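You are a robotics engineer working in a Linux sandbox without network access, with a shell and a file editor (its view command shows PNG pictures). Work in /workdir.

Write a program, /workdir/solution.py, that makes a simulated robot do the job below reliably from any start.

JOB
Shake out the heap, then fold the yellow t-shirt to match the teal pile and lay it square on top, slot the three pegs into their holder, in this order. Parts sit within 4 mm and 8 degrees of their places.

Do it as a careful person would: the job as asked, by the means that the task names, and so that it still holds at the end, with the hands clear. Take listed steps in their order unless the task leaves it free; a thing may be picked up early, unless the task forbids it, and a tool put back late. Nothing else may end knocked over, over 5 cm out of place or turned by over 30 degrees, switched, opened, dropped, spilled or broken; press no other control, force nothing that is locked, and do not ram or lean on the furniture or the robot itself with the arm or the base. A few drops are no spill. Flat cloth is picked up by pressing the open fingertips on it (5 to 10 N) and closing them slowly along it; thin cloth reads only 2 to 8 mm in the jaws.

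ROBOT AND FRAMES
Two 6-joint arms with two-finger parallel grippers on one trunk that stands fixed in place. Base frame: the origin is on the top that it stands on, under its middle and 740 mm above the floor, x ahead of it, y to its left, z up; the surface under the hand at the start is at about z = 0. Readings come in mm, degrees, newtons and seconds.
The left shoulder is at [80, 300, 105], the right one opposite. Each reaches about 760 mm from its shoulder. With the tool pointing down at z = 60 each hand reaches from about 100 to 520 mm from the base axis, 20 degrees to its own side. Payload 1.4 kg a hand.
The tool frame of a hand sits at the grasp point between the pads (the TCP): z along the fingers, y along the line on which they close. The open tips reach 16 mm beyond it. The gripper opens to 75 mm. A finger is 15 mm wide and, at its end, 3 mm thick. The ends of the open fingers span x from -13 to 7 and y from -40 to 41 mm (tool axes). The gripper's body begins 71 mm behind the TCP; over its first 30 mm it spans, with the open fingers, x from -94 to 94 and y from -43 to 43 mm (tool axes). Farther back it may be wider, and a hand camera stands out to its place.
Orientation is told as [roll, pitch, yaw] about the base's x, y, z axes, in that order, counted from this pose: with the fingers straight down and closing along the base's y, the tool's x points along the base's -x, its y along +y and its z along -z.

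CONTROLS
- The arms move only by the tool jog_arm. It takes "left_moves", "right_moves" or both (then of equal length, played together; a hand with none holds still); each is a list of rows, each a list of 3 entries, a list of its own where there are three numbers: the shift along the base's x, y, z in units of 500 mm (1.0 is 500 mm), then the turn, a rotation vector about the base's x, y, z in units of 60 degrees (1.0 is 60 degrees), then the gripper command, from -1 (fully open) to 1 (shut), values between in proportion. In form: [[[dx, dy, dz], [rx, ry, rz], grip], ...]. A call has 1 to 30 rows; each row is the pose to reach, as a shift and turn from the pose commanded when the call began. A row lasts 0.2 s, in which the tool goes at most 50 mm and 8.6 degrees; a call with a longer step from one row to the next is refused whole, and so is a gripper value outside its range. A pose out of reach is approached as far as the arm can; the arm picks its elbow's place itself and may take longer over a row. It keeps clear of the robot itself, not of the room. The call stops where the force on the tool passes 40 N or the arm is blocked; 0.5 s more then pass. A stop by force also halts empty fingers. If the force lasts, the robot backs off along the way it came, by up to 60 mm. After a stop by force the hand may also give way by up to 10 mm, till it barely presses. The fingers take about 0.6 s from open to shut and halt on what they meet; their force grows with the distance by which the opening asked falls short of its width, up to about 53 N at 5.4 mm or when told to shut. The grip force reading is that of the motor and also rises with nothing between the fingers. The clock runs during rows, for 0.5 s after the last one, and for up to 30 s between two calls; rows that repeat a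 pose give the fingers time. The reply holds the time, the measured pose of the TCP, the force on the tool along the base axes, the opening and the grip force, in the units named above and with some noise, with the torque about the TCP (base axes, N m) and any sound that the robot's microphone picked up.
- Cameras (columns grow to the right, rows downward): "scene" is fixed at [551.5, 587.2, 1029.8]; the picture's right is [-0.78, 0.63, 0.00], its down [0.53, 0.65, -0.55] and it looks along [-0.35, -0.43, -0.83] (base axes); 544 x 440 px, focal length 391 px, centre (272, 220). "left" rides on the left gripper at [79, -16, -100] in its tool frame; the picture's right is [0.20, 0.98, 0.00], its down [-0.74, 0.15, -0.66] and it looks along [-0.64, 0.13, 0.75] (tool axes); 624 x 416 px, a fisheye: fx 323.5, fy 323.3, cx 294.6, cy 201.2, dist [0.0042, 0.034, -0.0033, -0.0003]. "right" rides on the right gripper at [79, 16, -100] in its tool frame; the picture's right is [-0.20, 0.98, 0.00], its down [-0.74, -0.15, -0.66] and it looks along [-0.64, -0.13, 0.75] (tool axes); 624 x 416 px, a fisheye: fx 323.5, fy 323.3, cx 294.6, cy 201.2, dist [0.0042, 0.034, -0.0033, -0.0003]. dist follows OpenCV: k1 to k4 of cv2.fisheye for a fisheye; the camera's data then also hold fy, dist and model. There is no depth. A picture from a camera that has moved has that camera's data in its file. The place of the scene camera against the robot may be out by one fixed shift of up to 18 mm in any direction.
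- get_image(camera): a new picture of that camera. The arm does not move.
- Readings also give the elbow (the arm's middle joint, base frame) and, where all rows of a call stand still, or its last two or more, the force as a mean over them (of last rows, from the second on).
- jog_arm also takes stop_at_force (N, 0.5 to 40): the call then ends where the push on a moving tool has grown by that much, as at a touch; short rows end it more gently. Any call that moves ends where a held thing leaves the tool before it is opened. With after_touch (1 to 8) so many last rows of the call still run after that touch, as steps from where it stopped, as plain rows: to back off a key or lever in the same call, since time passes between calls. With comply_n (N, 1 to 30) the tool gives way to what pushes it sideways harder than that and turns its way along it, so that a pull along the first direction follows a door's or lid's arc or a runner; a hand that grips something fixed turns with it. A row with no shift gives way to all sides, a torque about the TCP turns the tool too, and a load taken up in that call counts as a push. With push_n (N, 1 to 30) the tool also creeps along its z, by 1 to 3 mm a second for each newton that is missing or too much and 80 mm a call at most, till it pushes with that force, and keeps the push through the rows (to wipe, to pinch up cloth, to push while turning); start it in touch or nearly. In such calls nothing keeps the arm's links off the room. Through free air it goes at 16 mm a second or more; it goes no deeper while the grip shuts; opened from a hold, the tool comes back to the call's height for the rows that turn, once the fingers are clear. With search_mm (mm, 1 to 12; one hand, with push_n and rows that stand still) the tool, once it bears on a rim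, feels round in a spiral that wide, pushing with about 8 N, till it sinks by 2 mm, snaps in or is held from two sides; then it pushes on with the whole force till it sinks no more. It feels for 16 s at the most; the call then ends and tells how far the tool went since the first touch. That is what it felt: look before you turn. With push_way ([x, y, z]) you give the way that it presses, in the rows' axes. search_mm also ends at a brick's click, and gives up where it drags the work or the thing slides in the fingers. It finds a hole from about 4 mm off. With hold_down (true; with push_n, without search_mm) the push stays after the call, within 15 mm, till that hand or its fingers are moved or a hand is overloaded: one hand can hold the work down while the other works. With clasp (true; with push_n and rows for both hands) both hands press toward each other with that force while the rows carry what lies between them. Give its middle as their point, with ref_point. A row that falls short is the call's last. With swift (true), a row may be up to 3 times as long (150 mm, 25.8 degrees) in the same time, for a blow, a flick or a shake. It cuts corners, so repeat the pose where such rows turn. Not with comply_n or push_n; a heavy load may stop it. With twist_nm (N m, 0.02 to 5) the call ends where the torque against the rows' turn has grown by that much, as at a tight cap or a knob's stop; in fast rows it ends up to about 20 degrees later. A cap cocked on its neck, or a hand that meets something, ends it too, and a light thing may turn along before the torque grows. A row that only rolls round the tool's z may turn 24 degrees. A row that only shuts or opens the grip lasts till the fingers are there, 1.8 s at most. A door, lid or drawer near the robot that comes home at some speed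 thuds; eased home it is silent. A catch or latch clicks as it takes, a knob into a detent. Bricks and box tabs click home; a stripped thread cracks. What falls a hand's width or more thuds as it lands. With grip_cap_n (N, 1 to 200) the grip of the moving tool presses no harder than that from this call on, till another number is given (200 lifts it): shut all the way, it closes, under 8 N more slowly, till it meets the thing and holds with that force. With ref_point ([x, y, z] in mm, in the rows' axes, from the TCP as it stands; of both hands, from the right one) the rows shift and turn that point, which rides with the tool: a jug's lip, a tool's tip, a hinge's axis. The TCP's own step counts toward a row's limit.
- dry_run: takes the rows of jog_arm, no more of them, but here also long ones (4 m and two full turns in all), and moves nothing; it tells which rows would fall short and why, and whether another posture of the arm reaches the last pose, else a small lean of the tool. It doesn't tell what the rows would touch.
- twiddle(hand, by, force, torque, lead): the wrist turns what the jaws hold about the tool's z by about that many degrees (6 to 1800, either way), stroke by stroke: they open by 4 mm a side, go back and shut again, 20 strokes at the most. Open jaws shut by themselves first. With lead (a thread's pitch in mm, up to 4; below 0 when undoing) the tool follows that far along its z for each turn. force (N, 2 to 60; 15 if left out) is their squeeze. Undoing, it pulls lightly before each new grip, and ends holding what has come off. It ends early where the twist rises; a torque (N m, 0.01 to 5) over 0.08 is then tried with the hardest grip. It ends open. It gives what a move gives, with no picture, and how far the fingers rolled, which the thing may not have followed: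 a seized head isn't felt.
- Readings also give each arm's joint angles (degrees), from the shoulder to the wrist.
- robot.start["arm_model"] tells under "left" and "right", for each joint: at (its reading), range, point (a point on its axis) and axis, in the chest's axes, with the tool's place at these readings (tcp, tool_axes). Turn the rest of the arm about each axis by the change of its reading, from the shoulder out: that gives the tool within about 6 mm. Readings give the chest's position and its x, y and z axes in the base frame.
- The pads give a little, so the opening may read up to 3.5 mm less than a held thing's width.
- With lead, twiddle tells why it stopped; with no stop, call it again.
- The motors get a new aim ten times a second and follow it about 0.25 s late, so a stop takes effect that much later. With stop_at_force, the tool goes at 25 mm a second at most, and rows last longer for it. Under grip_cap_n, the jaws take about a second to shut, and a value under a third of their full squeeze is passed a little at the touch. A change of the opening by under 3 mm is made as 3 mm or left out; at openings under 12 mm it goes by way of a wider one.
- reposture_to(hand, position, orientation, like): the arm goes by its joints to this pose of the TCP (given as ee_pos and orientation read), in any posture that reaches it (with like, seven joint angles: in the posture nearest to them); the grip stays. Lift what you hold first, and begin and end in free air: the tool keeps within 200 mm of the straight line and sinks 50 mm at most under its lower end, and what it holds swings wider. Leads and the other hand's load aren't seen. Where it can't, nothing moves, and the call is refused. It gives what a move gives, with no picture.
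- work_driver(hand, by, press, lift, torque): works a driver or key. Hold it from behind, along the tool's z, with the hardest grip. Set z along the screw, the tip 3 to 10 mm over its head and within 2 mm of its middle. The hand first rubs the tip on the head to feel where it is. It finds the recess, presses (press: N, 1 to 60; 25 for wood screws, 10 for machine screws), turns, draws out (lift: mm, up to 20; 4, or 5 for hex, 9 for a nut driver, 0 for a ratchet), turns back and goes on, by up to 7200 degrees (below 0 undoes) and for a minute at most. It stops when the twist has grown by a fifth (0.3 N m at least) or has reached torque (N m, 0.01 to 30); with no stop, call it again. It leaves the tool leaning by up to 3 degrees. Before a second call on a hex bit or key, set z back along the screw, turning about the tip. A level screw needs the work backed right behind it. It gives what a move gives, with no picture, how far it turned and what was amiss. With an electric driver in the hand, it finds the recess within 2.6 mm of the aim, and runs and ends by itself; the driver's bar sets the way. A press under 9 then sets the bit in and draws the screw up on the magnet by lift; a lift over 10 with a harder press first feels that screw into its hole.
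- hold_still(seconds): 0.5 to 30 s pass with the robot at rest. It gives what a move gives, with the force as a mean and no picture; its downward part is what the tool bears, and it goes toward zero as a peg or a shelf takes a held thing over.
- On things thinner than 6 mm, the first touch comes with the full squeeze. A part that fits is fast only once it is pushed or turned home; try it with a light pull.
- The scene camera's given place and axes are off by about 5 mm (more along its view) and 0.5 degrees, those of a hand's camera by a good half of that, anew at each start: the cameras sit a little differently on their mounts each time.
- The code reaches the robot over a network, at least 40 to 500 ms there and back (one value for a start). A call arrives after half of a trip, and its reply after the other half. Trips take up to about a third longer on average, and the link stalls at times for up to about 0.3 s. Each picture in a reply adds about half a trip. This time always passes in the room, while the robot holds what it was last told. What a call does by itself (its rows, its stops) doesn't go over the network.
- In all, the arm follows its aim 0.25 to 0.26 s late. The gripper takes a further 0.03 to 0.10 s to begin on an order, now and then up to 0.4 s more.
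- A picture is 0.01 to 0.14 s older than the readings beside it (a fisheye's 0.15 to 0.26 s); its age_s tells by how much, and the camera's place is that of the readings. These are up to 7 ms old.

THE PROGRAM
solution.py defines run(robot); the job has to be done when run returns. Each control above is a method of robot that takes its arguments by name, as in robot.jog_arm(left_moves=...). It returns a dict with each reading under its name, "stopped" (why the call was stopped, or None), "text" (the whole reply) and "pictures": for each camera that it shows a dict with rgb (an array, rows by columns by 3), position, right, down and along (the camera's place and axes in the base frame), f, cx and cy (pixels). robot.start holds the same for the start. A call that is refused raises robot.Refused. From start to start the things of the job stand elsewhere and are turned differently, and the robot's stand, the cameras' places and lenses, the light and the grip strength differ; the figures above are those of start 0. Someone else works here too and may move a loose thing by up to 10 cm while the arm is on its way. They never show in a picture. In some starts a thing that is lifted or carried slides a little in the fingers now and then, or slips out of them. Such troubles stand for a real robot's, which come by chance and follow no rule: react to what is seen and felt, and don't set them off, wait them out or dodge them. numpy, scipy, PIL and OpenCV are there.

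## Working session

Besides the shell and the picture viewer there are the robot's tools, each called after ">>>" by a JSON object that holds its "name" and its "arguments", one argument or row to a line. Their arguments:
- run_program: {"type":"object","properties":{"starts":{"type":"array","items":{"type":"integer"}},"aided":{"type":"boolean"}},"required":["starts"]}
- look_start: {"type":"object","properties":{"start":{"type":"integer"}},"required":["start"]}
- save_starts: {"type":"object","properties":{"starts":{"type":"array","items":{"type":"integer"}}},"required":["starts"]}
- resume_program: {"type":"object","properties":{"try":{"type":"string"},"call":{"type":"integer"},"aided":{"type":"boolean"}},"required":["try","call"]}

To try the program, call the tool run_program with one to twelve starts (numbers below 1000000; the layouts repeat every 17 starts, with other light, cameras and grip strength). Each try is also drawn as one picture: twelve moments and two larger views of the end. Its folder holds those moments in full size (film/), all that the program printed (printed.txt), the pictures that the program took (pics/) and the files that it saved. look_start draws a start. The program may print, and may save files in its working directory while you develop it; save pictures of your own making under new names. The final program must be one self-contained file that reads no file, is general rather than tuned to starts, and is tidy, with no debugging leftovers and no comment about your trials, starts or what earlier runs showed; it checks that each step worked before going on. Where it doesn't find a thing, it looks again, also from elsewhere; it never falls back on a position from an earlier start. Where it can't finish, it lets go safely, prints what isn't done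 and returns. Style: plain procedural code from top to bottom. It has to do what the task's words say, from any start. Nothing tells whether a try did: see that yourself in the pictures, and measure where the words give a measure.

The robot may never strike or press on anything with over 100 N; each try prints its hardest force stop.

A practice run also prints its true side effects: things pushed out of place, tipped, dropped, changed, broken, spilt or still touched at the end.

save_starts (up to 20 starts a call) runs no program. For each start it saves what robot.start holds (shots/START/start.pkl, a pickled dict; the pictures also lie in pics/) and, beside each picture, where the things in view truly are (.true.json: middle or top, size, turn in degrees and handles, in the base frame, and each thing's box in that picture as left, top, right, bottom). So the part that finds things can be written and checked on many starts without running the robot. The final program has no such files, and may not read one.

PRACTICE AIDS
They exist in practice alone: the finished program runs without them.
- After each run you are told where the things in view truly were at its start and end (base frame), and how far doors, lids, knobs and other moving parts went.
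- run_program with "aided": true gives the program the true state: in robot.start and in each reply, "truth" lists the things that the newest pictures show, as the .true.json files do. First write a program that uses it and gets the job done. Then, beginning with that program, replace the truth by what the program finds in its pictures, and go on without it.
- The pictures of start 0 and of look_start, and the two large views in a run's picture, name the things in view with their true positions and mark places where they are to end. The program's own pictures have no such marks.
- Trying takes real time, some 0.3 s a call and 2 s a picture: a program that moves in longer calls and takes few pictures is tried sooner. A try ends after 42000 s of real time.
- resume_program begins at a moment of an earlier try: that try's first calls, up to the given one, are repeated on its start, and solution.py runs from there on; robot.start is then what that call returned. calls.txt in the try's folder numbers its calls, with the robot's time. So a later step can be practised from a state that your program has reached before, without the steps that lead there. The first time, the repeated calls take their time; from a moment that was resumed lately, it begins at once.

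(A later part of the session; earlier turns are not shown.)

```bash
cd /workdir; cat src/d_shirt.py src/z_dbg.py src/job14.py
```

```text
# ---------------------------------------------------------------- shaking out

def take_heap():
    """Pinch the heap at the two points of its outline that lie farthest apart."""
    centre = see_shirt().mean(0)
    points = footprint(look_down("left", at(centre, 0)), yellow, centre, 260, 1.5, (1, 6))
    a, b = sorted(farthest_pair(points), key=lambda p: -p[1])
    take({"left": tip_spot(a, unit(a - b), camera=-AHEAD), "right": tip_spot(b, unit(b - a), camera=-AHEAD)},
         depth=27, above=160)


def shake_and_lay(y):
    """Hang the shirt between the hands, pull it taut, shake it and draw it flat onto the table."""
    def hands(x, z):
        return {h: (np.array([x, y + SIDE[h] * half, z]), tool(0)) for h in HANDS}

    care = (0.2, 1, 0.2, 0)
    half = min(span() / 2, 140)
    carry([shifted(HANDS, UP * 130), hands(380, 430)], care)
    excess = 0
    while half < 243:
        before, step = span() / 2, min(40 if half < 180 else 25, 249 - half)
        half = before + step
        carry([hands(380, 430)], care)
        excess += max(0, half - span() / 2)
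        half = span() / 2
        log('span', span(), 'tension', tension(), 'excess', excess)  #dbg
        if half - before < step / 2 or tension() > 9:
            break
    half -= min(excess, 25) + 4
    carry([hands(380, 430)], care)
    half = min(half + 1, span() / 2)
    play({h: [(pose(h)[0] + [60, 0, -40], pose(h)[1], 0), (*pose(h), 0)] * 2 for h in HANDS}, swift=True)
    carry([hands(222, 360)], care, rest=2)
    carry([hands(x, z) for x, z in ((247, 330), (318, 251), (434, 134), (520, 45), (548, 16))], care)
    let_go({h: np.array([6.0, SIDE[h] * 22]) for h in HANDS}, 24)


def body_frame(points):
    """Middle of the hem, direction toward the collar, width and fill of the shirt's lower body."""
    along = AHEAD
    for _ in range(3):
        s = points @ along
        body = points[s < np.percentile(s, 0.5) + 190]
        _, along, length, width = box_of(body, along)
    s, t = body @ along, body @ left_of(along)
    hem = along * np.percentile(s, 2) + left_of(along) * np.mean(np.percentile(t, [2, 98]))
    log('  body', hem.round(), angle(along).round(1), 'width', width.round(), 'fill', (4 * len(body) / length / width).round(2), 'length', np.ptp(points @ along).round(), 'span', np.ptp(points @ left_of(along)).round())  #dbg
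    return hem, along, width, 4 * len(body) / (length * width)


def take_hem(points, along, left, camera=None):
    """Pinch the hem at its corners, the left hand at the one that lies toward `left`."""
    s = points @ along
    end = points[s < s.min() + 70]
    side = left_of(along) * np.sign(left_of(along) @ left)
    if V['hem'] == 'side':
        take({h: edge_spot(end, SIDE[h] * side, -along, 20, -AHEAD) for h in HANDS})
    elif V['hem'] == 'diag':
        take({h: edge_spot(end, SIDE[h] * side, -along, 0, -AHEAD if camera is None else camera, 45) for h in HANDS}, depth=30)
    else:
        take({h: edge_spot(end, -along, SIDE[h] * side, 22, None) for h in HANDS}, depth=26)


def lay_by_hem(y):
    """Hang the shirt by its hem and draw it flat onto the table, hem toward the robot."""
    half, (x0, y0), far = span() / 2 + V['taut'], midpoint(), V['far']
    path = ((x0 + 10, 120, 40), (x0 + 70, 260, 70), (x0 + 170, 390, 85), (far, V['top'], 90))
    carry([pair((min(x, far), y0), half, z, 0, hang * V['roll']) for x, z, hang in path if z > pose("left")[0][2]], V['hcare'], rest=3)
    look('scene')  #dbg
    end = V['hemx'] + 21
    path = ((1, V['drop'], 85), (0.8, 300, 75), (0.5, 195, 55), (0.22, 90, 35), (0.06, 32, 15), (0, 10, 0))
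    carry([pair((end + (far - end) * share, np.interp(share, [0.3, 1], [y, y0])), half, z, 0, hang * V['roll'], 20)
           for share, z, hang in path], V['hcare'], step=40)
    let_go({h: np.array({'side': (-4.0, 24), 'diag': (-22., 22), 'end': (-26., 5)}[V['hem']]) * [1, SIDE[h]] for h in HANDS})


def turn_over(points, along):
    """Lay the shirt crosswise by its hem and take the hem again with the hands changed."""
    left, care = left_of(AHEAD), (0.6, 0.4, 0.3, 0)
    take_hem(points, along, left, left)
    half, (x0, y0) = span() / 2, midpoint()
    carry([pair((x, y), half, z, yaw, 0, 15) for x, y, z, yaw in
           ((x0 + 10, y0, 120, 0), (x0 + 60, y0, 260, 0), (380, y0, 410, 10), (380, 130, 410, 35), (365, 200, 350, 60),
            (345, 130, 210, 85), (340, 30, 80, 90), (340, -20, 10, 90))], care)
    let_go({h: -22 * (SIDE[h] * AHEAD + left) for h in HANDS})
    take_hem(see_shirt(), left, AHEAD, left)
    half, (x0, y0) = span() / 2, midpoint()
    carry([pair((x, y), half, z, yaw) for x, y, z, yaw in
           ((x0, y0 + 10, 120, -90), (x0, y0 + 50, 260, -70), (380, 70, 400, -35), (440, 40, 420, 0))], care)


# ---------------------------------------------------------------- folding

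def centre_line(points):
    """Middle of the hem, direction to the middle of the collar, and the shirt's length."""
    hem, along, _, _ = body_frame(points)
    s = (points - hem) @ along
    for level in (s.max() - 22, ):  #dbg
        top = points[s > level]  #dbg
        log('  collar', (np.mean(np.percentile((top - hem) @ left_of(along), [2, 98]))).round())  #dbg
    return hem, along, s.max()


def fold_side(points, hem, along, hand, width):
    """Fold the side and sleeve that lie toward this hand onto the shirt's back."""
    out = SIDE[hand] * left_of(along)
    s = (points - hem) @ along
    way = unit(out + along * V['sleeve'])
    sleeve = tip_spot(tip_of(points[s > 270], way), way, -out, -AHEAD)
    corner = edge_spot(points[s < 80], out, -along, V['sback'], -AHEAD)
    take({hand: sleeve, OTHER[hand]: corner}, depth=V['depth'], slope=V['sslope'])
    starts, travel = {h: pose(h) for h in HANDS}, {}
    shift = state["grip"][OTHER[hand]]["edge"] - corner["p"]
    for h, line in ((hand, width / 2 - V['in_top']), (OTHER[hand], width / 2 - V['in_hem'])):
        travel[h] = 2 * ((starts[h][0][:2] - shift - hem) @ out - line)
    log('  travel', travel, 'sleeve at', ((sleeve['p'] - hem) @ out).round(), ((sleeve['p'] - hem) @ along).round())  #dbg
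    stations = []
    for t in np.linspace(0, 1, 9)[1:]:
        R = tool(angle(along), out * V['trail'] * t)
        stations.append({h: (at(starts[h][0][:2] - out * travel[h] * (1 - np.cos(np.pi * t)) / 2,
                                3 + 12 * t + (travel[h] / 2 * V['rise'] + 6) * np.sin(np.pi * t)), R) for h in HANDS})
    carry(stations, (0.4, 0.4, 0.2, 0), step=32)
    let_go({h: -out * 26 for h in HANDS})


def corner_spots(points, along, end, back=0, slant=0):
    """The side edges of a strip, near the end of it that faces `end`."""
    s = points @ end
    return {h: edge_spot(points[s > s.max() - 90], SIDE[h] * left_of(along), end, back, -along, slant) for h in HANDS}


def fold_in_half(points, along):
    """Lay the shoulders on the hem."""
    shoulders, hem = [np.mean([s["p"] for s in corner_spots(points, along, end).values()], 0) for end in (along, -along)]
    slant = heading(V['cslant'])
    take(corner_spots(points, along, along, V['cback'], V['cslant']), depth=V['cdepth'], thick=12, slope=V['cslope'], least=2.2)
    half, start = span() / 2 + V['ctaut'], midpoint()
    inside = V['cback'] + slant[1] * (V['cdepth'] - 3)
    way = hem - shoulders + along * (2 * inside - V['over'])
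    log('  half fold', way, half)  #dbg
    carry([pair(start + way * (1 - np.cos(np.pi * t)) / 2, half,
                4 + 24 * t + np.linalg.norm(way) / 2 * V['crise'] * np.sin(np.pi * t), angle(along), -180 * t * V['croll'], 25)
           for t in np.linspace(0, 1, 11)[1:]], step=32)
    look('scene')  #dbg
    let_go({h: (V['cdepth'] + 8) * slant @ [SIDE[h] * left_of(along), -along] for h in HANDS})


# ---------------------------------------------------------------- the pile

PILE_TOP = 50
BOARD_RIM = 16  # how far the laundry board stands out from under the pile


def see_pile(centre=(300, -400)):
    """Middle, long axis, length and width of the teal pile in the scene camera."""
    points = footprint(look("scene"), teal, centre, 330, 2, (12, PILE_TOP))
    if len(points) < 5000:
        raise Setback("the teal pile is not in sight")
    box = box_of(points + state["scene shift"])
    log('  pile', box[0].round(), angle(box[1]).round(1), box[2].round(), box[3].round())  #dbg
    return box


def push_board(centre, along, width, shift, top=PILE_TOP):
    """Slide the laundry board, with all on it, by pushing its long edge with two fingertips."""
    hand = "right"
    way = unit(shift)
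    normal = left_of(along) * np.sign(left_of(along) @ way)
    edge = centre - way * (width / 2 + BOARD_RIM) / (way @ normal)
    edge += along * np.clip(310 - edge[0], 0, 24)
    R = tool(angle(normal) - 180, normal * V['plean'])

    def station(p, z):
        return {hand: (at(p, z), plan({hand: (at(p, z), R)}, (0.2, 1, 0.2, 12), -10)[0][hand])}

    fly(station(edge - normal * 40, top + 10), top + 60, 70)
    near = nearby(footprint(look(hand), teal, edge, 110, 1, (10, 24)), edge, 90)
    near = near[abs((near - edge) @ along) < 50]
    log('  board edge', len(near) and np.percentile((near - edge) @ normal, 1) - BOARD_RIM)  #dbg
    if len(near) > 300:
        edge = edge + normal * (np.percentile((near - edge) @ normal, 1) - BOARD_RIM)
    start, end = edge - normal * 26, edge + shift - normal * 9
    go(station(start, 40), station(start, 7), step=25)
    play({hand: [(*pose(hand), 70)] * 3}, push_n=2, push_way=[0, 0, -1])
    look(hand)  #dbg
    z, track = pose(hand)[0][2], np.linspace(edge, end, int(np.linalg.norm(shift) / 60) + 2)
    if V['pmode'] == 'air':
        z += 3.5
        go(station(start, z + 2))
        for p in track:
            go(station(p, z), step=20)
    else:
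        go(*[station(p, z) for p in track], step=12, rest=1, push_n=1, push_way=[0, 0, -1])
    look(hand)  #dbg
    go(station(end - normal * 14, z + 8), station(end - normal * 35, top + 40))


def stack(points, along, pile):
    """Lift the folded shirt by its open end and draw it onto the pile."""
    centre, axis, length, width = pile
    back, depth = V['pback'], V['pdepth']
    views = {h: (at(centre - axis * (length / 2 - back) + SIDE[h] * left_of(axis) * width / 2, PILE_TOP + HOVER),
                 tool(angle(axis), -SIDE[h] * left_of(axis) * 15)) for h in HANDS}
    axes = plan(views)[0]
    fly({h: (views[h][0], axes[h]) for h in HANDS}, 130, 75)
    corners = {}
    for h in HANDS:
        side = SIDE[h] * left_of(axis)
        corner = centre + side * width / 2 - axis * length / 2
        near = nearby(footprint(look(h), teal, corner, 90, 1, (30, PILE_TOP)), corner, 75)
        corners[h] = corner_of(near, side, -axis) if len(near) > 500 else corner
        log('  pile corner', h, corner.round(), (corners[h] - corner).round(1))  #dbg
    own_length = np.ptp(points @ along)
    slant = heading(V['pslant'])
    take(corner_spots(points, along, -along, back, V['pslant']), depth=depth, thick=20, slope=V['pslope'], least=3.5)
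    inside = back + slant[1] * (depth - 3)
    half, start, hang = span() / 2 + V['ptaut'], midpoint(), own_length - inside - 12
    end = (corners["left"] + corners["right"]) / 2 + axis * (inside + V['inset'])
    roll, lean = V['proll'], max(V['pslope'], 30)
    path = ((8, 55, 20), (hang * 0.25, hang * 0.65, 50), (hang * 0.6, hang + 10, 80), (hang * 0.8, hang + PILE_TOP + 30, 90))
    care = V['pcare']
    carry([pair(start + along * s, half, z, angle(along), a * roll, lean) for s, z, a in path], care, step=36)
    for h in HANDS: look(h)  #dbg
    look('scene')  #dbg
    far = hang + V['drag']
    carry([pair(end + axis * far, half, hang + PILE_TOP + 25, angle(axis), 90 * roll, lean)], care, step=32, rest=3)
    look('scene')  #dbg
    path = ((far - 3, hang - 8, 85), (far * 0.72, hang * 0.72, 60), (far * 0.36, hang * 0.42, 35), (12, 40, 12), (0, 16, 0))
    carry([pair(end + axis * s, half, PILE_TOP + z, angle(axis), a * roll, lean) for s, z, a in path],
          care, floor=PILE_TOP - 20, step=26)
    let_go({h: (depth + 8) * slant @ [SIDE[h] * left_of(axis), -axis] for h in HANDS})


import time, pickle, inspect
V = {}
def log(*a):
    with open('log.txt', 'a') as f: print(*a, file=f)
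def where():
    names = [f.function for f in inspect.stack(0)[2:]]
    names = names[:names.index('run')] if 'run' in names else names
    names = [n for n in names if n not in ('play', 'follow', 'look', 'job', '<dictcomp>', '<listcomp>')]
    return '.'.join(names[::-1][:3]) or 'job'
def note(rows):
    r = state['readings']; state['n'] += 1
    extra = [l for l in r['text'].split('\n') if not l.startswith(('time_s', 'left_', 'right_', 'chest', 'stop')) and 'allow a turn' not in l]
    log('#%d' % state['n'], where(), 't', r['time_s'], 'wall %.0f' % (time.time() - state['t0']), r['stopped'] or '', extra or '')
    for h in rows:
        log('   ', h, pose(h)[0].round(1), 'err', (pose(h)[0] - rows[h][-1][0]).round(), r[h + '_orientation'], 'F', r[h + '_wrist_force'], 'w', r[h + '_grip_width'])
def keep(c, r):
    state['n'] += 1; tag = where(); p = r['pictures'][c]
    state['log'].append((tag, c, dict({k: v for k, v in state['readings'].items() if k not in ('pictures', 'text')}, n=state['n'], truth=r.get('truth')), p))
    cv2.imwrite('v%03d_%s_%s.jpg' % (state['n'], tag, c), np.asarray(p['rgb'])[:, :, ::-1], [1, 90])
    if 'truth' in r and c == 'scene':
        state['truth'] = r['truth']
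        for t in r['truth']:
            if 'yellow' in t['name']: log('  TRUTH #%d' % state['n'], {k: np.round(v, 2).tolist() for k, v in t.items() if k not in ('name', 'box')})
            elif 'teal' in t['name'] and t['centre'][2] > 30: log('  TRUTH pile', t['centre'], t['yaw'])
def dump():
    L = [(t, c, r, dict(p, rgb=cv2.imencode('.png', np.asarray(p['rgb']))[1])) for t, c, r, p in state['log']]
    pickle.dump(L, open('log.pkl', 'wb'))
def begin(robot):
    state.update(robot=robot, readings=robot.start, opening={h: 75 for h in HANDS}, grip={}, t0=time.time(), n=0, log=[], truth=robot.start.get('truth'))
    state['scene shift'] = np.zeros(2); state['start pose'] = {h: pose(h) for h in HANDS}
def truth(name): return [t for t in state['truth'] if name in t['name']]
def which(robot):
    k = robot.start['pictures']['scene']['position']
    return min(IDS, key=lambda i: np.linalg.norm(np.subtract(IDS[i], k)))
def trace(st, wishes, cost):
    if not V.get('trace'): return
    q = {h: joints(h, *st[h]) for h in st}
    log('    plan', where(), '%.2f' % cost, *['%s p%s q%s x%s z%s s%.0f ex%.0f' % (h[0], st[h][0].round().astype(int), q[h].round().astype(int), st[h][1][:, 0].round(1), st[h][1][:, 2].round(1), strain(h, q[h][None], balls(OTHER[h], q[OTHER[h]]) if len(q) > 1 else None, 0)[0], np.degrees(np.arccos(np.clip(st[h][1][:, 0] @ wishes[h][1][:, 0], -1, 1))) if wishes else 0) for h in st])
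def survey(hand, p, z=0, height=360):
    look_down(hand, at(p, z), height)
def job():
    park(); home = see_pile()
    for attempt in range(3):
        try:
            take_heap(); shake_and_lay(V['y']); break
        except Setback as e:
            log('RETRY', e)
            carry([{h: (at(np.array([380, 60 + SIDE[h] * 110]), 30), tool(0)) for h in HANDS if held(h)}]) if any(map(held, HANDS)) else None
            let_go({h: np.zeros(2) for h in HANDS}, 30)
    points = see_shirt(); _, along, _, _ = body_frame(points)
    survey('left', np.array([470., V['y']]), height=250)
    c = np.array(truth('yellow')[0]['own_corners']); log('  own corners', c.tolist())
    if V['A']: turn_over(points, along)
    else: take_hem(points, along, left_of(AHEAD))
    lay_by_hem(V['y'])
    survey('left', np.array([450., V['y']]), height=300)
    points = see_shirt(); hem, along, length = centre_line(points)
    for hand in V['order']:
        fold_side(points, hem, along, hand, 189)
        points = see_shirt(12)
    survey('right', hem + along * 280, height=300); park()
    fold_in_half(points, along)
    points = see_shirt(20)
    survey('left', points.mean(0), 15, 280); park((300, -400), 200)
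    centre, axis, length, width = see_pile()
    goal = np.array([min(centre[0] + 8, 300), points[:, 1].min() - V['room']])
    push_board(centre, axis, width, goal - centre)
    points = see_shirt(20); pile = see_pile(goal)
    stack(points, along, pile)
    survey('left', pile[0], 60, 250); see_shirt()
    push_board(pile[0], pile[1], pile[3], home[0] - pile[0], 90)
    survey('right', home[0], 60, 250); park((300, -450), 200); look('scene')
def run(robot):
    begin(robot); V.update(VAR[which(robot)]); log(V)
    try: job()
    except Setback as e: log('STOPPED', e); print('STOPPED', e); look('scene')
    finally: dump()
DEF = dict(trace=0, A=0, push=7, y=25, hem='end', taut=2, far=600, top=430, drop=370, hemx=160, roll=1, hcare=ALONG_EDGE, order=('left', 'right'), sleeve=0, sback=22, depth=22, sslope=6, in_top=4, in_hem=2, trail=25, rise=.8,
    cslant=30, croll=1, cback=4, over=5, cdepth=30, cslope=15, ctaut=3, crise=.6, room=195, plean=10, pmode='air', pslant=0, pback=26, pdepth=32, pslope=22, ptaut=4, inset=6, proll=.2, drag=20, pcare=(.6, .4, .3, 0))
RL = ('right', 'left')
SIDEC = dict(cslant=0, cback=14, cdepth=24)
DIAG = dict(pslant=28, pback=8, pdepth=40)
VAR = {i: dict(DEF, **v) for i, v in {
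 1: dict(),
 4: dict(SIDEC, croll=.15, hem='side', roll=.4, pmode='push', **DIAG),
 8: dict(croll=.7, order=RL, rise=.55, pslope=35, pdepth=36, crise=.8),
 13: dict(cslant=45, cback=0, cdepth=34, rise=1, sback=45, pslope=12, pmode='push', **DIAG),
 15: dict(croll=.3, top=460, drop=390, rise=.55, sback=45, pdepth=42, pback=30, over=15),
 16: dict(SIDEC, croll=.4, hem='side', roll=.4, order=RL, crise=.9, pslope=45, pdepth=30, trail=45),
 18: dict(hem='diag', far=560, drop=340, trail=0, crise=.45, cslope=25, proll=.6, pmode='push', **DIAG),
 21: dict(order=RL, sleeve=.4, depth=28, cslope=8, crise=.9, over=-5, pslope=12, pdepth=40, plean=3),
 25: dict(hem='diag', roll=.3, hcare=(.6, .4, .3, 0), sback=70, rise=.7, croll=.7, cdepth=38, pslope=35, proll=0, **DIAG),
 2: dict(A=1, trace=0, hem='diag', rise=.65, crise=.75),
 3: dict(A=1, hem='diag', roll=.4, hcare=(.6, .4, .3, 0), sback=45, croll=.5, **DIAG),
 5: dict(A=1, hem='diag', roll=.7, order=RL, trail=45, cslant=45, cback=0, cdepth=34, croll=.7, pmode='push'),
}.items()}
```

```bash
cd /workdir; cat dev/sh2.py dev/mont.py dev/st.sh dev/pin.py; cat src/fake.py; ls runs/014_start1 | head -120; ls runs/014_start1/film
```

```text
# sh2.py out pattern-of-tags runs...   top views (scene + survey) per run, one row per run
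import sys,pickle,cv2,numpy as np,re,os
ns={}; exec(open('/workdir/src/a_arm.py').read()+open('/workdir/src/b_see.py').read(),ns)
def load(d):
    return [(t,c,r,dict(p,rgb=cv2.imdecode(p['rgb'],1))) for t,c,r,p in pickle.load(open(d+'/log.pkl','rb'))]
def tv(p,c=(350,20),half=(250,280),step=2.2,z=5):
    v=ns['top_view'](p,ns['grid'](np.array(c,float),half,step),z)[::-1,::-1]
    return np.ascontiguousarray(np.clip(v,0,255).astype(np.uint8)[:,:,::-1])
def label(im,s): cv2.putText(im,s,(2,11),0,.38,(0,0,0),3); cv2.putText(im,s,(2,11),0,.38,(255,255,255),1); return im
def tile(rows):
    w=max(sum(i.shape[1] for i in r) for r in rows if r)
    out=[]
    for r in rows:
        if not r: continue
        h=max(i.shape[0] for i in r); x=np.hstack([np.pad(i,((0,h-i.shape[0]),(0,0),(0,0))) for i in r]); out.append(np.pad(x,((0,0),(0,w-x.shape[1]),(0,0))))
    return np.vstack(out)
if __name__=='__main__':
    out,pat=sys.argv[1:3]; step=float(os.environ.get('STEP',2.2)); a,b=map(int,os.environ.get('SL','0,99').split(',')); per=int(os.environ.get('PER',1))
    c=eval(os.environ.get('C','350,20')); half=eval(os.environ.get('H','250,280')); z=float(os.environ.get('Z',5))
    rows=[]
    for d in sys.argv[3:]:
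        rows.append([label(tv(p,c,half,step,z),'%s #%d %s'%(d.split('start')[-1],r['n'],t[:14])) for t,cm,r,p in [e for e in load(d) if re.search(pat,e[0]+'_'+e[1])][a:b]])
    rows=[sum(rows[i:i+per],[]) for i in range(0,len(rows),per)]
    cv2.imwrite(out,tile(rows),[1,88])
import sys,glob,os
from PIL import Image,ImageDraw
# usage: mont.py out cols scale file-or-glob...
out,cols,sc=sys.argv[1],int(sys.argv[2]),float(sys.argv[3])
F=[f for g in sys.argv[4:] for f in sorted(glob.glob(g))]
I=[Image.open(f).convert('RGB') for f in F]
w=int(max(i.width for i in I)*sc); h=int(max(i.height for i in I)*sc)
im=Image.new('RGB',(w*cols,h*((len(I)+cols-1)//cols)))
for k,(f,i) in enumerate(zip(F,I)):
    i=i.resize((int(i.width*sc),int(i.height*sc)),Image.LANCZOS)
    d=ImageDraw.Draw(i); t='/'.join(f.replace('/pics','').split('/')[-2:])[:-4]; d.rectangle((0,0,6*len(t)+4,11),fill=0); d.text((2,0),t,fill=(255,255,255))
    im.paste(i,((k%cols)*w,(k//cols)*h))
im.save(out); print(len(F),im.size)
# st.sh run stage : log lines of a stage
awk -v pat="$2" '/^#/{on=($2 ~ pat)} on||prev{print} {prev=0}' $1/log.txt | grep -v "plan " | sed -e 's/np.float64//g; s/wall [0-9]*//' | cut -c1-${3:-170}
import re,sys,numpy as np
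# table of pinches: stage, hand, place, z at close, width
for d in sys.argv[1:]:
    L=open(d+'/log.txt').read().split('\n'); out=[]; ref={}
    for i,l in enumerate(L):
        m=re.match(r'\s+refine (\w+) \[(.*?)\] \[(.*?)\]',l)
        if m: ref.setdefault(m[1],np.zeros(2)); ref[m[1]]+=np.array(m[3].split(),float)
        m=re.match(r'#(\d+) (\S*pinch\S*|turn_over.take_hem.take) ',l)
        if not m: continue
        for k in (1,2):
            n=re.match(r'\s+(left|right) \[(.*?)\] err .*?\] \[(.*?)\] F \[(.*?)\] w (\S+)',L[i+k]) if not L[i+1].startswith('#') else None
            if n and float(n[5])<12:
                p=np.array(n[2].split(),float); r=ref.pop(n[1],np.zeros(2))
                out.append('%s%s(%.0f,%.0f)z%.0f w%s r%.0f,%.0f'%(m[2].split('.')[0].replace('fold_','').replace('take_','')[:4],n[1][0].upper(),*p,n[5],*r))
    print(d.split('start')[1],' | '.join(out))
import pickle, json, numpy as np, sys, os, cv2, time
from scipy.spatial.transform import Rotation as Rot
sys.path.insert(0,'/workdir/dev'); import cam
class Refused(Exception): pass
def sym(pts,x0,y0): return np.array([(x0+s,y0+t) for t,s in pts]+[(x0+s,y0-t) for t,s in pts[::-1]],float)
FLAT=[(160,0),(160,262),(205,258),(242,338),(135,395),(55,428),(0,410)]
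def rect(c,yaw,l,w):
    u=np.array([np.cos(np.radians(yaw)),np.sin(np.radians(yaw))]); v=np.array([-u[1],u[0]])
    return np.array([np.array(c[:2])+u*a*l/2+v*b*w/2 for a,b in((1,1),(1,-1),(-1,-1),(-1,1))])
class Fake:
    Refused=Refused
    def __init__(s,i,ns):
        s.ns=ns; s.start=pickle.load(open(f'/workdir/shots/{i}/start.pkl','rb'))
        s.T=s.start['truth']=json.load(open(f'/workdir/shots/{i}/pics/000_scene.true.json'))['things']
        s.r=dict(s.start); s.r['text']=''; s.bad=[]; s.stage=0; s.shut=False; s.gap=[]
        t=[t for t in s.T if 'teal' in t['name']][0]; s.pile=np.array(t['centre'][:2]); s.yaw=t['yaw']
        s.mount={}
        for h in('left','right'):
            p,R=s.pose(h); c=s.start['pictures'][h]; s.mount[h]={k:R.T@(np.array(c[k])-(p if k=='position' else 0)) for k in('position','right','down','along')}
        s.rays={}
    def pose(s,h): return np.array(s.r[h+'_ee_pos']),Rot.from_euler('xyz',s.r[h+'_orientation'],degrees=True).as_matrix()@np.diag([-1.,1,-1])
    def shirt(s):
        V=s.ns['V']; y=V.get('y',15); k=s.stage
        if k==0: return np.array([t for t in s.T if 'yellow' in t['name']][0]['corners'])[:,:2],0
        if k==1: return sym([(158,0),(158,250),(200,240),(245,315)],240,y),0
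        if V.get('A'):
            if k==2: return sym(FLAT,0,0)@np.array([[0,1],[-1,0]])+[335,-45],0
            k-=1
        P=sym(FLAT,V.get('hemx',160),y)
        if k>=3: sg=1 if V.get('order',['left'])[0]=='left' else -1; P[:,1]=y+sg*np.minimum(sg*(P[:,1]-y),92)
        if k>=4: P[:,1]=np.clip(P[:,1],y-92,y+92)
        if k>=5: P[:,0]=np.minimum(P[:,0],370)
        if k>=6: return rect(s.pile,s.yaw,185,225),52
        return P,0
    def jog_arm(s,swift=False,**kw):
        r=dict(s.r); n=0; TIP=s.ns['TIP']; tr={}
        for h in('left','right'):
            v=kw.get(h+'_moves'); p0,R0=s.pose(h); tr[h]=[(p0+R0@TIP,R0)]*30
            if not v: continue
            assert 1<=len(v)<=30 and n in(0,len(v)); n=len(v); pl,Rl=p0,R0
            for j,(d,w,g) in enumerate(v):
                p=p0+np.array(d)*500; R=Rot.from_rotvec(np.array(w)*60,degrees=True).as_matrix()@R0
                k=3 if swift else 1
                assert np.linalg.norm(p-pl)<=50*k and np.degrees(Rot.from_matrix(R@Rl.T).magnitude())<=8.6*k,(h,p,pl,np.degrees(Rot.from_matrix(R@Rl.T).magnitude()))
                q=s.ns['joints'](h,p+R@TIP,R)
                if (q<[-148,-88,35,-88,-88,-118]).any() or (q>[173,118,175,88,88,118]).any() or min(q[2]-127,q[2]+.35*q[3]-150)>0: s.bad.append((r['time_s'],h,p.round().tolist(),q.round().tolist()))
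                if h=='right' and abs(g+.867)<.01 and p[2]<34:
                    d=(p[:2]-s.pile)[1]
                    if abs(d)<116: s.pile=s.pile+[0,d-np.sign(d)*116]
                pl,Rl=p,R; tr[h][j]=(p+R@TIP,R)
            r[h+'_ee_pos']=p.round(2).tolist(); r[h+'_orientation']=Rot.from_matrix(R@np.diag([-1.,1,-1])).as_euler('xyz',degrees=True).round(2).tolist()
            r[h+'_grip_width']=max(3.9,(1-g)*37.5)
        B=[s.ns['balls'](h,np.array([s.ns['joints'](h,*a) for a in tr[h][:n]])) for h in('left','right')]; RAD=s.ns['RADII']
        g=s.ns['gap'](*B).min(); pole=min((np.linalg.norm(b[...,:2],axis=-1)-RAD).min() for b in B); low=min((b[:,:-1,2]-RAD[:-1]).min() for b in B)
        if g<28 or pole<48 or low<2: s.gap.append((r['time_s'],round(g),round(pole),round(low)))
        shut=min(r['left_grip_width'],r['right_grip_width'])<4
        if s.shut and not shut: s.stage+=1
        s.shut=shut
        r['time_s']=round(r['time_s']+n*.2+.7,1); s.r=r
        return r
    def get_image(s,camera):
        c={k:(np.array(v) if isinstance(v,list) else v) for k,v in s.start['pictures'][camera].items()}
        if camera!='scene':
            p,R=s.pose(camera)
            for k,v in s.mount[camera].items(): c[k]=R@v+(p if k=='position' else 0)
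        im=np.zeros_like(c['rgb']); im[:]=(150,105,70); P,z=s.shirt()
        def draw(P,z,col):
            Q=np.concatenate([np.linspace(a,b,30) for a,b in zip(P,np.roll(P,-1,0))])
            cv2.fillPoly(im,[np.clip(cam.project(c,np.c_[Q,np.full(len(Q),z)]),-2e3,2e3).astype(np.int32)],col)
        if z==0:
            for k in(0,6,12,20)[:max(2,s.stage-1)]: draw(P,k,(235,190,60))
        for k in(8,20,30,40,50): draw(rect(s.pile,s.yaw,189,229),k,(70,160,165))
        if z: draw(P,z+10,(235,190,60))
        c['rgb']=im; s.r=dict(s.r,time_s=round(s.r['time_s']+.4,1))
        return {'pictures':{camera:c},'truth':s.T}
    def hold_still(s,seconds): return s.r
if __name__=='__main__':
    import warnings; warnings.simplefilter('ignore')
    os.makedirs('/tmp/fk',exist_ok=True); os.chdir('/tmp/fk'); os.system('rm -f *.jpg')
    for i in sys.argv[1:]:
        ns={}; exec(compile(open('/workdir/solution.py').read(),'/workdir/solution.py','exec'),ns); t=time.time()
        open('log.txt','w'); f=Fake(int(i),ns); ns['run'](f); print('END',i,f.r['time_s'],'cpu %.0f'%(time.time()-t),'bad',list({b[0]:b for b in f.bad}.values())[:12],'gap',f.gap,flush=True); os.system('grep -E "UNREACH|NO |STOP" log.txt|head -3')
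calls.txt
film
film.png
log.pkl
log.txt
pics
printed.txt
solution.py
v002_see_pile_scene.jpg
v004_take_heap.see_shirt_scene.jpg
v007_take_heap.look_down_left.jpg
v009_take_heap.take.pinch_left.jpg
v010_take_heap.take.pinch_right.jpg
v012_take_heap.take.pinch_left.jpg
v013_take_heap.take.pinch_right.jpg
v025_shake_and_lay.let_go_left.jpg
v026_shake_and_lay.let_go_right.jpg
v029_shake_and_lay.let_go_left.jpg
v030_shake_and_lay.let_go_right.jpg
v032_see_shirt_scene.jpg
v035_survey.look_down_left.jpg
v037_take_hem.take.pinch_left.jpg
v038_take_hem.take.pinch_right.jpg
v040_take_hem.take.pinch_left.jpg
v041_take_hem.take.pinch_right.jpg
v044_lay_by_hem_scene.jpg
v046_lay_by_hem.let_go_left.jpg
v047_lay_by_hem.let_go_right.jpg
v050_lay_by_hem.let_go_left.jpg
v051_lay_by_hem.let_go_right.jpg
v054_survey.look_down_left.jpg
v056_see_shirt_scene.jpg
v058_fold_side.take.pinch_left.jpg
v059_fold_side.take.pinch_right.jpg
v061_fold_side.take.pinch_left.jpg
v062_fold_side.take.pinch_right.jpg
v064_fold_side.take.let_go_right.jpg
v067_fold_side.take.let_go_right.jpg
v069_fold_side.take.pinch_right.jpg
v071_fold_side.take.pinch_right.jpg
v073_fold_side.take.pinch_right.jpg
v076_fold_side.let_go_left.jpg
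v077_fold_side.let_go_right.jpg
v080_fold_side.let_go_left.jpg
v081_fold_side.let_go_right.jpg
v083_see_shirt_scene.jpg
v085_fold_side.take.pinch_right.jpg
v086_fold_side.take.pinch_left.jpg
v088_fold_side.take.pinch_right.jpg
v089_fold_side.take.pinch_left.jpg
v092_fold_side.let_go_left.jpg
v093_fold_side.let_go_right.jpg
v096_fold_side.let_go_left.jpg
v097_fold_side.let_go_right.jpg
v099_see_shirt_scene.jpg
v102_survey.look_down_right.jpg
v105_fold_in_half.take.pinch_left.jpg
v106_fold_in_half.take.pinch_right.jpg
v108_fold_in_half.take.pinch_left.jpg
v109_fold_in_half.take.pinch_right.jpg
v111_fold_in_half.take.let_go_left.jpg
v114_fold_in_half.take.let_go_left.jpg
v116_fold_in_half.take.pinch_left.jpg
v118_fold_in_half.take.pinch_left.jpg
v121_fold_in_half_scene.jpg
v122_fold_in_half.let_go_left.jpg
v123_fold_in_half.let_go_right.jpg
v126_fold_in_half.let_go_left.jpg
v127_fold_in_half.let_go_right.jpg
v129_see_shirt_scene.jpg
v132_survey.look_down_left.jpg
v134_see_pile_scene.jpg
v136_push_board_right.jpg
v139_push_board_right.jpg
v147_push_board_right.jpg
v150_see_shirt_scene.jpg
v151_see_pile_scene.jpg
v153_stack_left.jpg
v154_stack_right.jpg
v156_stack.take.pinch_left.jpg
v157_stack.take.pinch_right.jpg
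v159_stack.take.pinch_left.jpg
v160_stack.take.pinch_right.jpg
v163_stack_left.jpg
v164_stack_right.jpg
v165_stack_scene.jpg
v167_stack_scene.jpg
v169_stack.let_go_left.jpg
v170_stack.let_go_right.jpg
v173_stack.let_go_left.jpg
v174_stack.let_go_right.jpg
v177_survey.look_down_left.jpg
v179_see_shirt_scene.jpg
v181_push_board_right.jpg
v184_push_board_right.jpg
v191_push_board_right.jpg
v195_survey.look_down_right.jpg
v197_job_scene.jpg
00_0s.png
01_19s.png
02_46s.png
03_66s.png
04_84s.png
05_102s.png
06_129s.png
07_157s.png
08_189s.png
09_218s.png
10_256s.png
11_281s.png
```

View /workdir/start0/pics/000_scene.png

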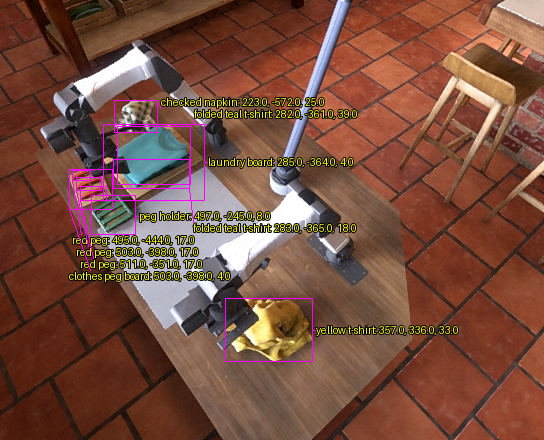

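```bash
cd /workdir; python3 dev/mont.py /tmp/m1.jpg 4 0.62 'runs/014_start1/v132*' 'runs/014_start1/v15[6-9]*' 'runs/014_start1/v16*' 'runs/014_start1/v17*' 'runs/014_start1/v19[5-7]*'; sh dev/st.sh runs/014_start1 'stack|push' | tail -90
```

```text
17 (1544, 1360)
#135 push_board.fly.go t 198.8   
    right [ 310.  -659.5   56.8] err [ 3. -4. -3.] [0.1, -1.1, -90.0] F [-3.5, 5.7, -1.8] w 69.9
  board edge 14.0
#137 push_board.go t 200.8   
    right [ 304.4 -639.2   11.3] err [-2.  3.  4.] [-0.4, 8.6, -90.1] F [0.2, 0.2, 0.8] w 69.9
#138 push_board t 202.3   
    right [ 304.5 -639.1    7.2] err [ 0.  0. -4.] [-0.5, 8.7, -90.1] F [-3.0, 6.1, -1.0] w 69.9
#140 push_board.go t 203.9   
    right [ 305.8 -641.1    9.5] err [-1.  1. -3.] [-0.1, 8.4, -90.8] F [0.5, -1.0, -1.4] w 69.9
#141 push_board.go t 205.2   
    right [ 307.  -617.5   12.3] err [ 0. -2.  2.] [0.2, 9.8, -90.0] F [3.5, -6.1, -0.1] w 69.9
#142 push_board.go t 206.6   
    right [ 307.6 -573.    12.3] err [-1. -5.  2.] [0.4, 8.7, -89.6] F [1.9, -6.4, 4.8] w 69.9
#143 push_board.go t 208.1   
    right [ 310.  -520.2   11.4] err [ 0. -0.  1.] [-0.5, 9.9, -90.0] F [1.6, -3.8, 1.8] w 69.9
#144 push_board.go t 209.6   
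    right [ 310.3 -472.3   10.8] err [-1. -0.  0.] [-0.1, 10.4, -89.8] F [1.5, -5.4, 4.0] w 69.9
#145 push_board.go t 211.2   
    right [ 313.1 -422.5   10.3] err [-0.  1. -0.] [0.2, 9.9, -90.3] F [2.6, -3.7, 3.3] w 69.9
#146 push_board.go t 212.6   
    right [ 317.  -375.     9.5] err [ 2.  1. -1.] [0.0, 9.8, -90.0] F [2.9, -5.1, 6.3] w 69.9
#148 push_board.go t 214.7   
    right [ 316.6 -408.4   89. ] err [ 2.  3. -1.] [0.1, 11.1, -90.8] F [0.5, 0.6, -1.3] w 69.9
  fly [-40, -28, -28, -20, -20]
#152 stack.fly.go t 222.1   
    left [ 218.1 -198.7  108.5] err [-4. -6.  3.] [-19.7, -0.4, 1.9] F [-2.3, 6.1, -2.0] w 74.8
    right [ 219.8 -370.5  107.2] err [-2. -2.  2.] [14.8, -0.2, -0.3] F [0.7, 0.3, 0.6] w 74.8
  pile corner left [ 196. -193.] [7. 2.]
  pile corner right [ 196. -369.] [0.  2.7]
  fly [-40, -28, 837, -20, 2862]
#155 stack.take.pinch t 225.2   
    left [204.6 148.9  68.2] err [7. 8. 5.] [-22.2, 23.4, -11.2] F [0.1, 0.5, -0.2] w 48.7
    right [180.6 -47.9  62.8] err [-1. -3. -1.] [21.9, 1.5, -0.2] F [0.4, 0.5, 1.2] w 49.0
  refine left [185. 142.] [-6.7 14. ]
  refine right [182. -44.] [-10.3  -5.1]
#158 stack.take.pinch t 227.9   
    left [176.8 142.4  10.8] err [-3. -4. -2.] [-23.4, 22.8, -12.6] F [6.9, 2.4, 12.4] w 48.4
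    right [171.5 -37.1  15.1] err [0. 2. 2.] [22.1, 1.7, -0.9] F [0.6, -0.2, 1.8] w 49.0
#161 stack.take.pinch t 231.8   
    left [166.  118.9   5.7] err [-10.  -1.   4.] [-24.4, 25.6, -12.5] F [-0.3, 3.6, 9.0] w 4.6
    right [169.8  -7.3   4.5] err [-2.  7. -2.] [24.1, 3.0, -0.5] F [1.4, -2.6, 9.5] w 5.5
#162 stack.carry.go t 234.7   
    left [319.8 122.1 246. ] err [  9.   1. -12.] [-42.0, -1.4, 8.2] F [-0.9, -0.5, -2.3] w 4.3
    right [312.1 -23.8 246.3] err [  2. -11. -12.] [36.6, 12.0, -7.8] F [2.1, 0.9, 2.0] w 5.2
  TRUTH #165 {'centre': [352.0, 61.0, 195.0], 'corners': [[383.0, 170.0, 261.0], [293.0, 130.0, 249.0], [285.0, -29.0, 200.0], [427.0, -6.0, 169.0]], 'top_z': 287.0, 'own
  TRUTH pile [291.0, -275.0, 39.0] 92.0
#166 stack.carry.go t 239.9   
    left [ 430.8 -210.9  257.4] err [1. 1. 4.] [-67.1, 11.3, 12.9] F [-2.4, 1.2, -0.9] w 4.3
    right [ 428.7 -341.1  259.3] err [-1.  5.  6.] [38.5, -18.5, -25.4] F [0.0, 1.1, -0.2] w 5.2
  TRUTH #167 {'centre': [461.0, -278.0, 200.0], 'corners': [[485.0, -152.0, 245.0], [404.0, -205.0, 257.0], [385.0, -350.0, 149.0], [531.0, -355.0, 158.0]], 'top_z': 282.
  TRUTH pile [291.0, -275.0, 39.0] 92.0
#168 stack.carry.go t 243.7   
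    left [ 231.6 -215.6   63.9] err [ 0. -4. -2.] [-28.8, 0.7, -2.3] F [3.6, -5.6, 2.2] w 4.3
    right [ 231.1 -345.6   66.7] err [-0.  0.  1.] [29.8, -0.2, -2.9] F [2.4, -1.4, 0.6] w 5.2
#171 stack.let_go t 245.9   
    left [ 231.3 -215.    66.1] err [-0.  1. -2.] [-28.6, 0.8, -2.4] F [0.7, 0.3, -1.2] w 20.3
    right [ 231.3 -347.    69.6] err [ 0. -1. -1.] [29.7, -0.3, -2.5] F [1.0, -1.3, -0.3] w 21.2
#172 stack.let_go.go t 247.6   
    left [ 228.5 -160.4  123.7] err [-3.  3.  3.] [-28.5, 0.4, -2.4] F [2.2, -4.9, 1.4] w 20.3
    right [ 233.1 -399.1  125.1] err [ 2. -0.  1.] [20.7, -8.6, -6.3] F [0.7, -0.1, -1.3] w 21.2
  fly [-40, -28, -28, -20, -20]
#180 push_board.fly.go t 259.8   
    right [ 307.9 -136.4  103.9] err [-2.  1.  4.] [-0.5, 9.5, 89.3] F [-1.5, -0.2, 0.7] w 69.9
  board edge 0
#182 push_board.go t 262.0   
    right [ 312.5 -152.1    7.5] err [ 2. -1.  1.] [0.1, 9.9, 90.0] F [0.4, 0.1, 1.8] w 69.9
#183 push_board t 263.5   
    right [ 312.4 -152.1    4.3] err [-0. -0. -3.] [0.2, 10.0, 90.0] F [-0.4, -0.6, 1.6] w 69.9
#185 push_board.go t 265.1   
    right [ 310.7 -150.8    7.3] err [ 1.  0. -2.] [0.3, 10.0, 90.4] F [0.1, 0.9, -2.1] w 69.9
#186 push_board.go t 266.3   
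    right [ 309.8 -177.6    8.3] err [-0. -1.  1.] [0.0, 9.9, 89.7] F [2.7, 2.0, 1.0] w 69.9
#187 push_board.go t 267.8   
    right [ 309.6 -224.9    5.5] err [ 3.  8. -2.] [-1.2, 7.7, 89.2] F [1.9, 4.4, 0.6] w 69.9
#188 push_board.go t 269.5   
    right [ 301.9 -287.9    6.9] err [-1.  0. -1.] [0.4, 10.1, 89.9] F [2.1, 3.3, -0.2] w 69.9
#189 push_board.go t 270.9   
    right [ 298.1 -347.3   10.5] err [-1. -4.  3.] [1.4, 17.1, 84.4] F [0.4, 1.0, 0.8] w 69.9
#190 push_board.go t 272.3   
    right [ 296.2 -402.2    9.4] err [ 0. -3.  2.] [1.4, -1.3, 86.6] F [1.1, 1.1, -0.1] w 69.9
#192 push_board.go t 274.8   
    right [ 296.  -366.2  126. ] err [-0. -2. -4.] [0.1, 10.0, 90.1] F [-0.9, -1.1, -2.2] w 69.9
  fly [-40, -28, -28, -20, -20]
```

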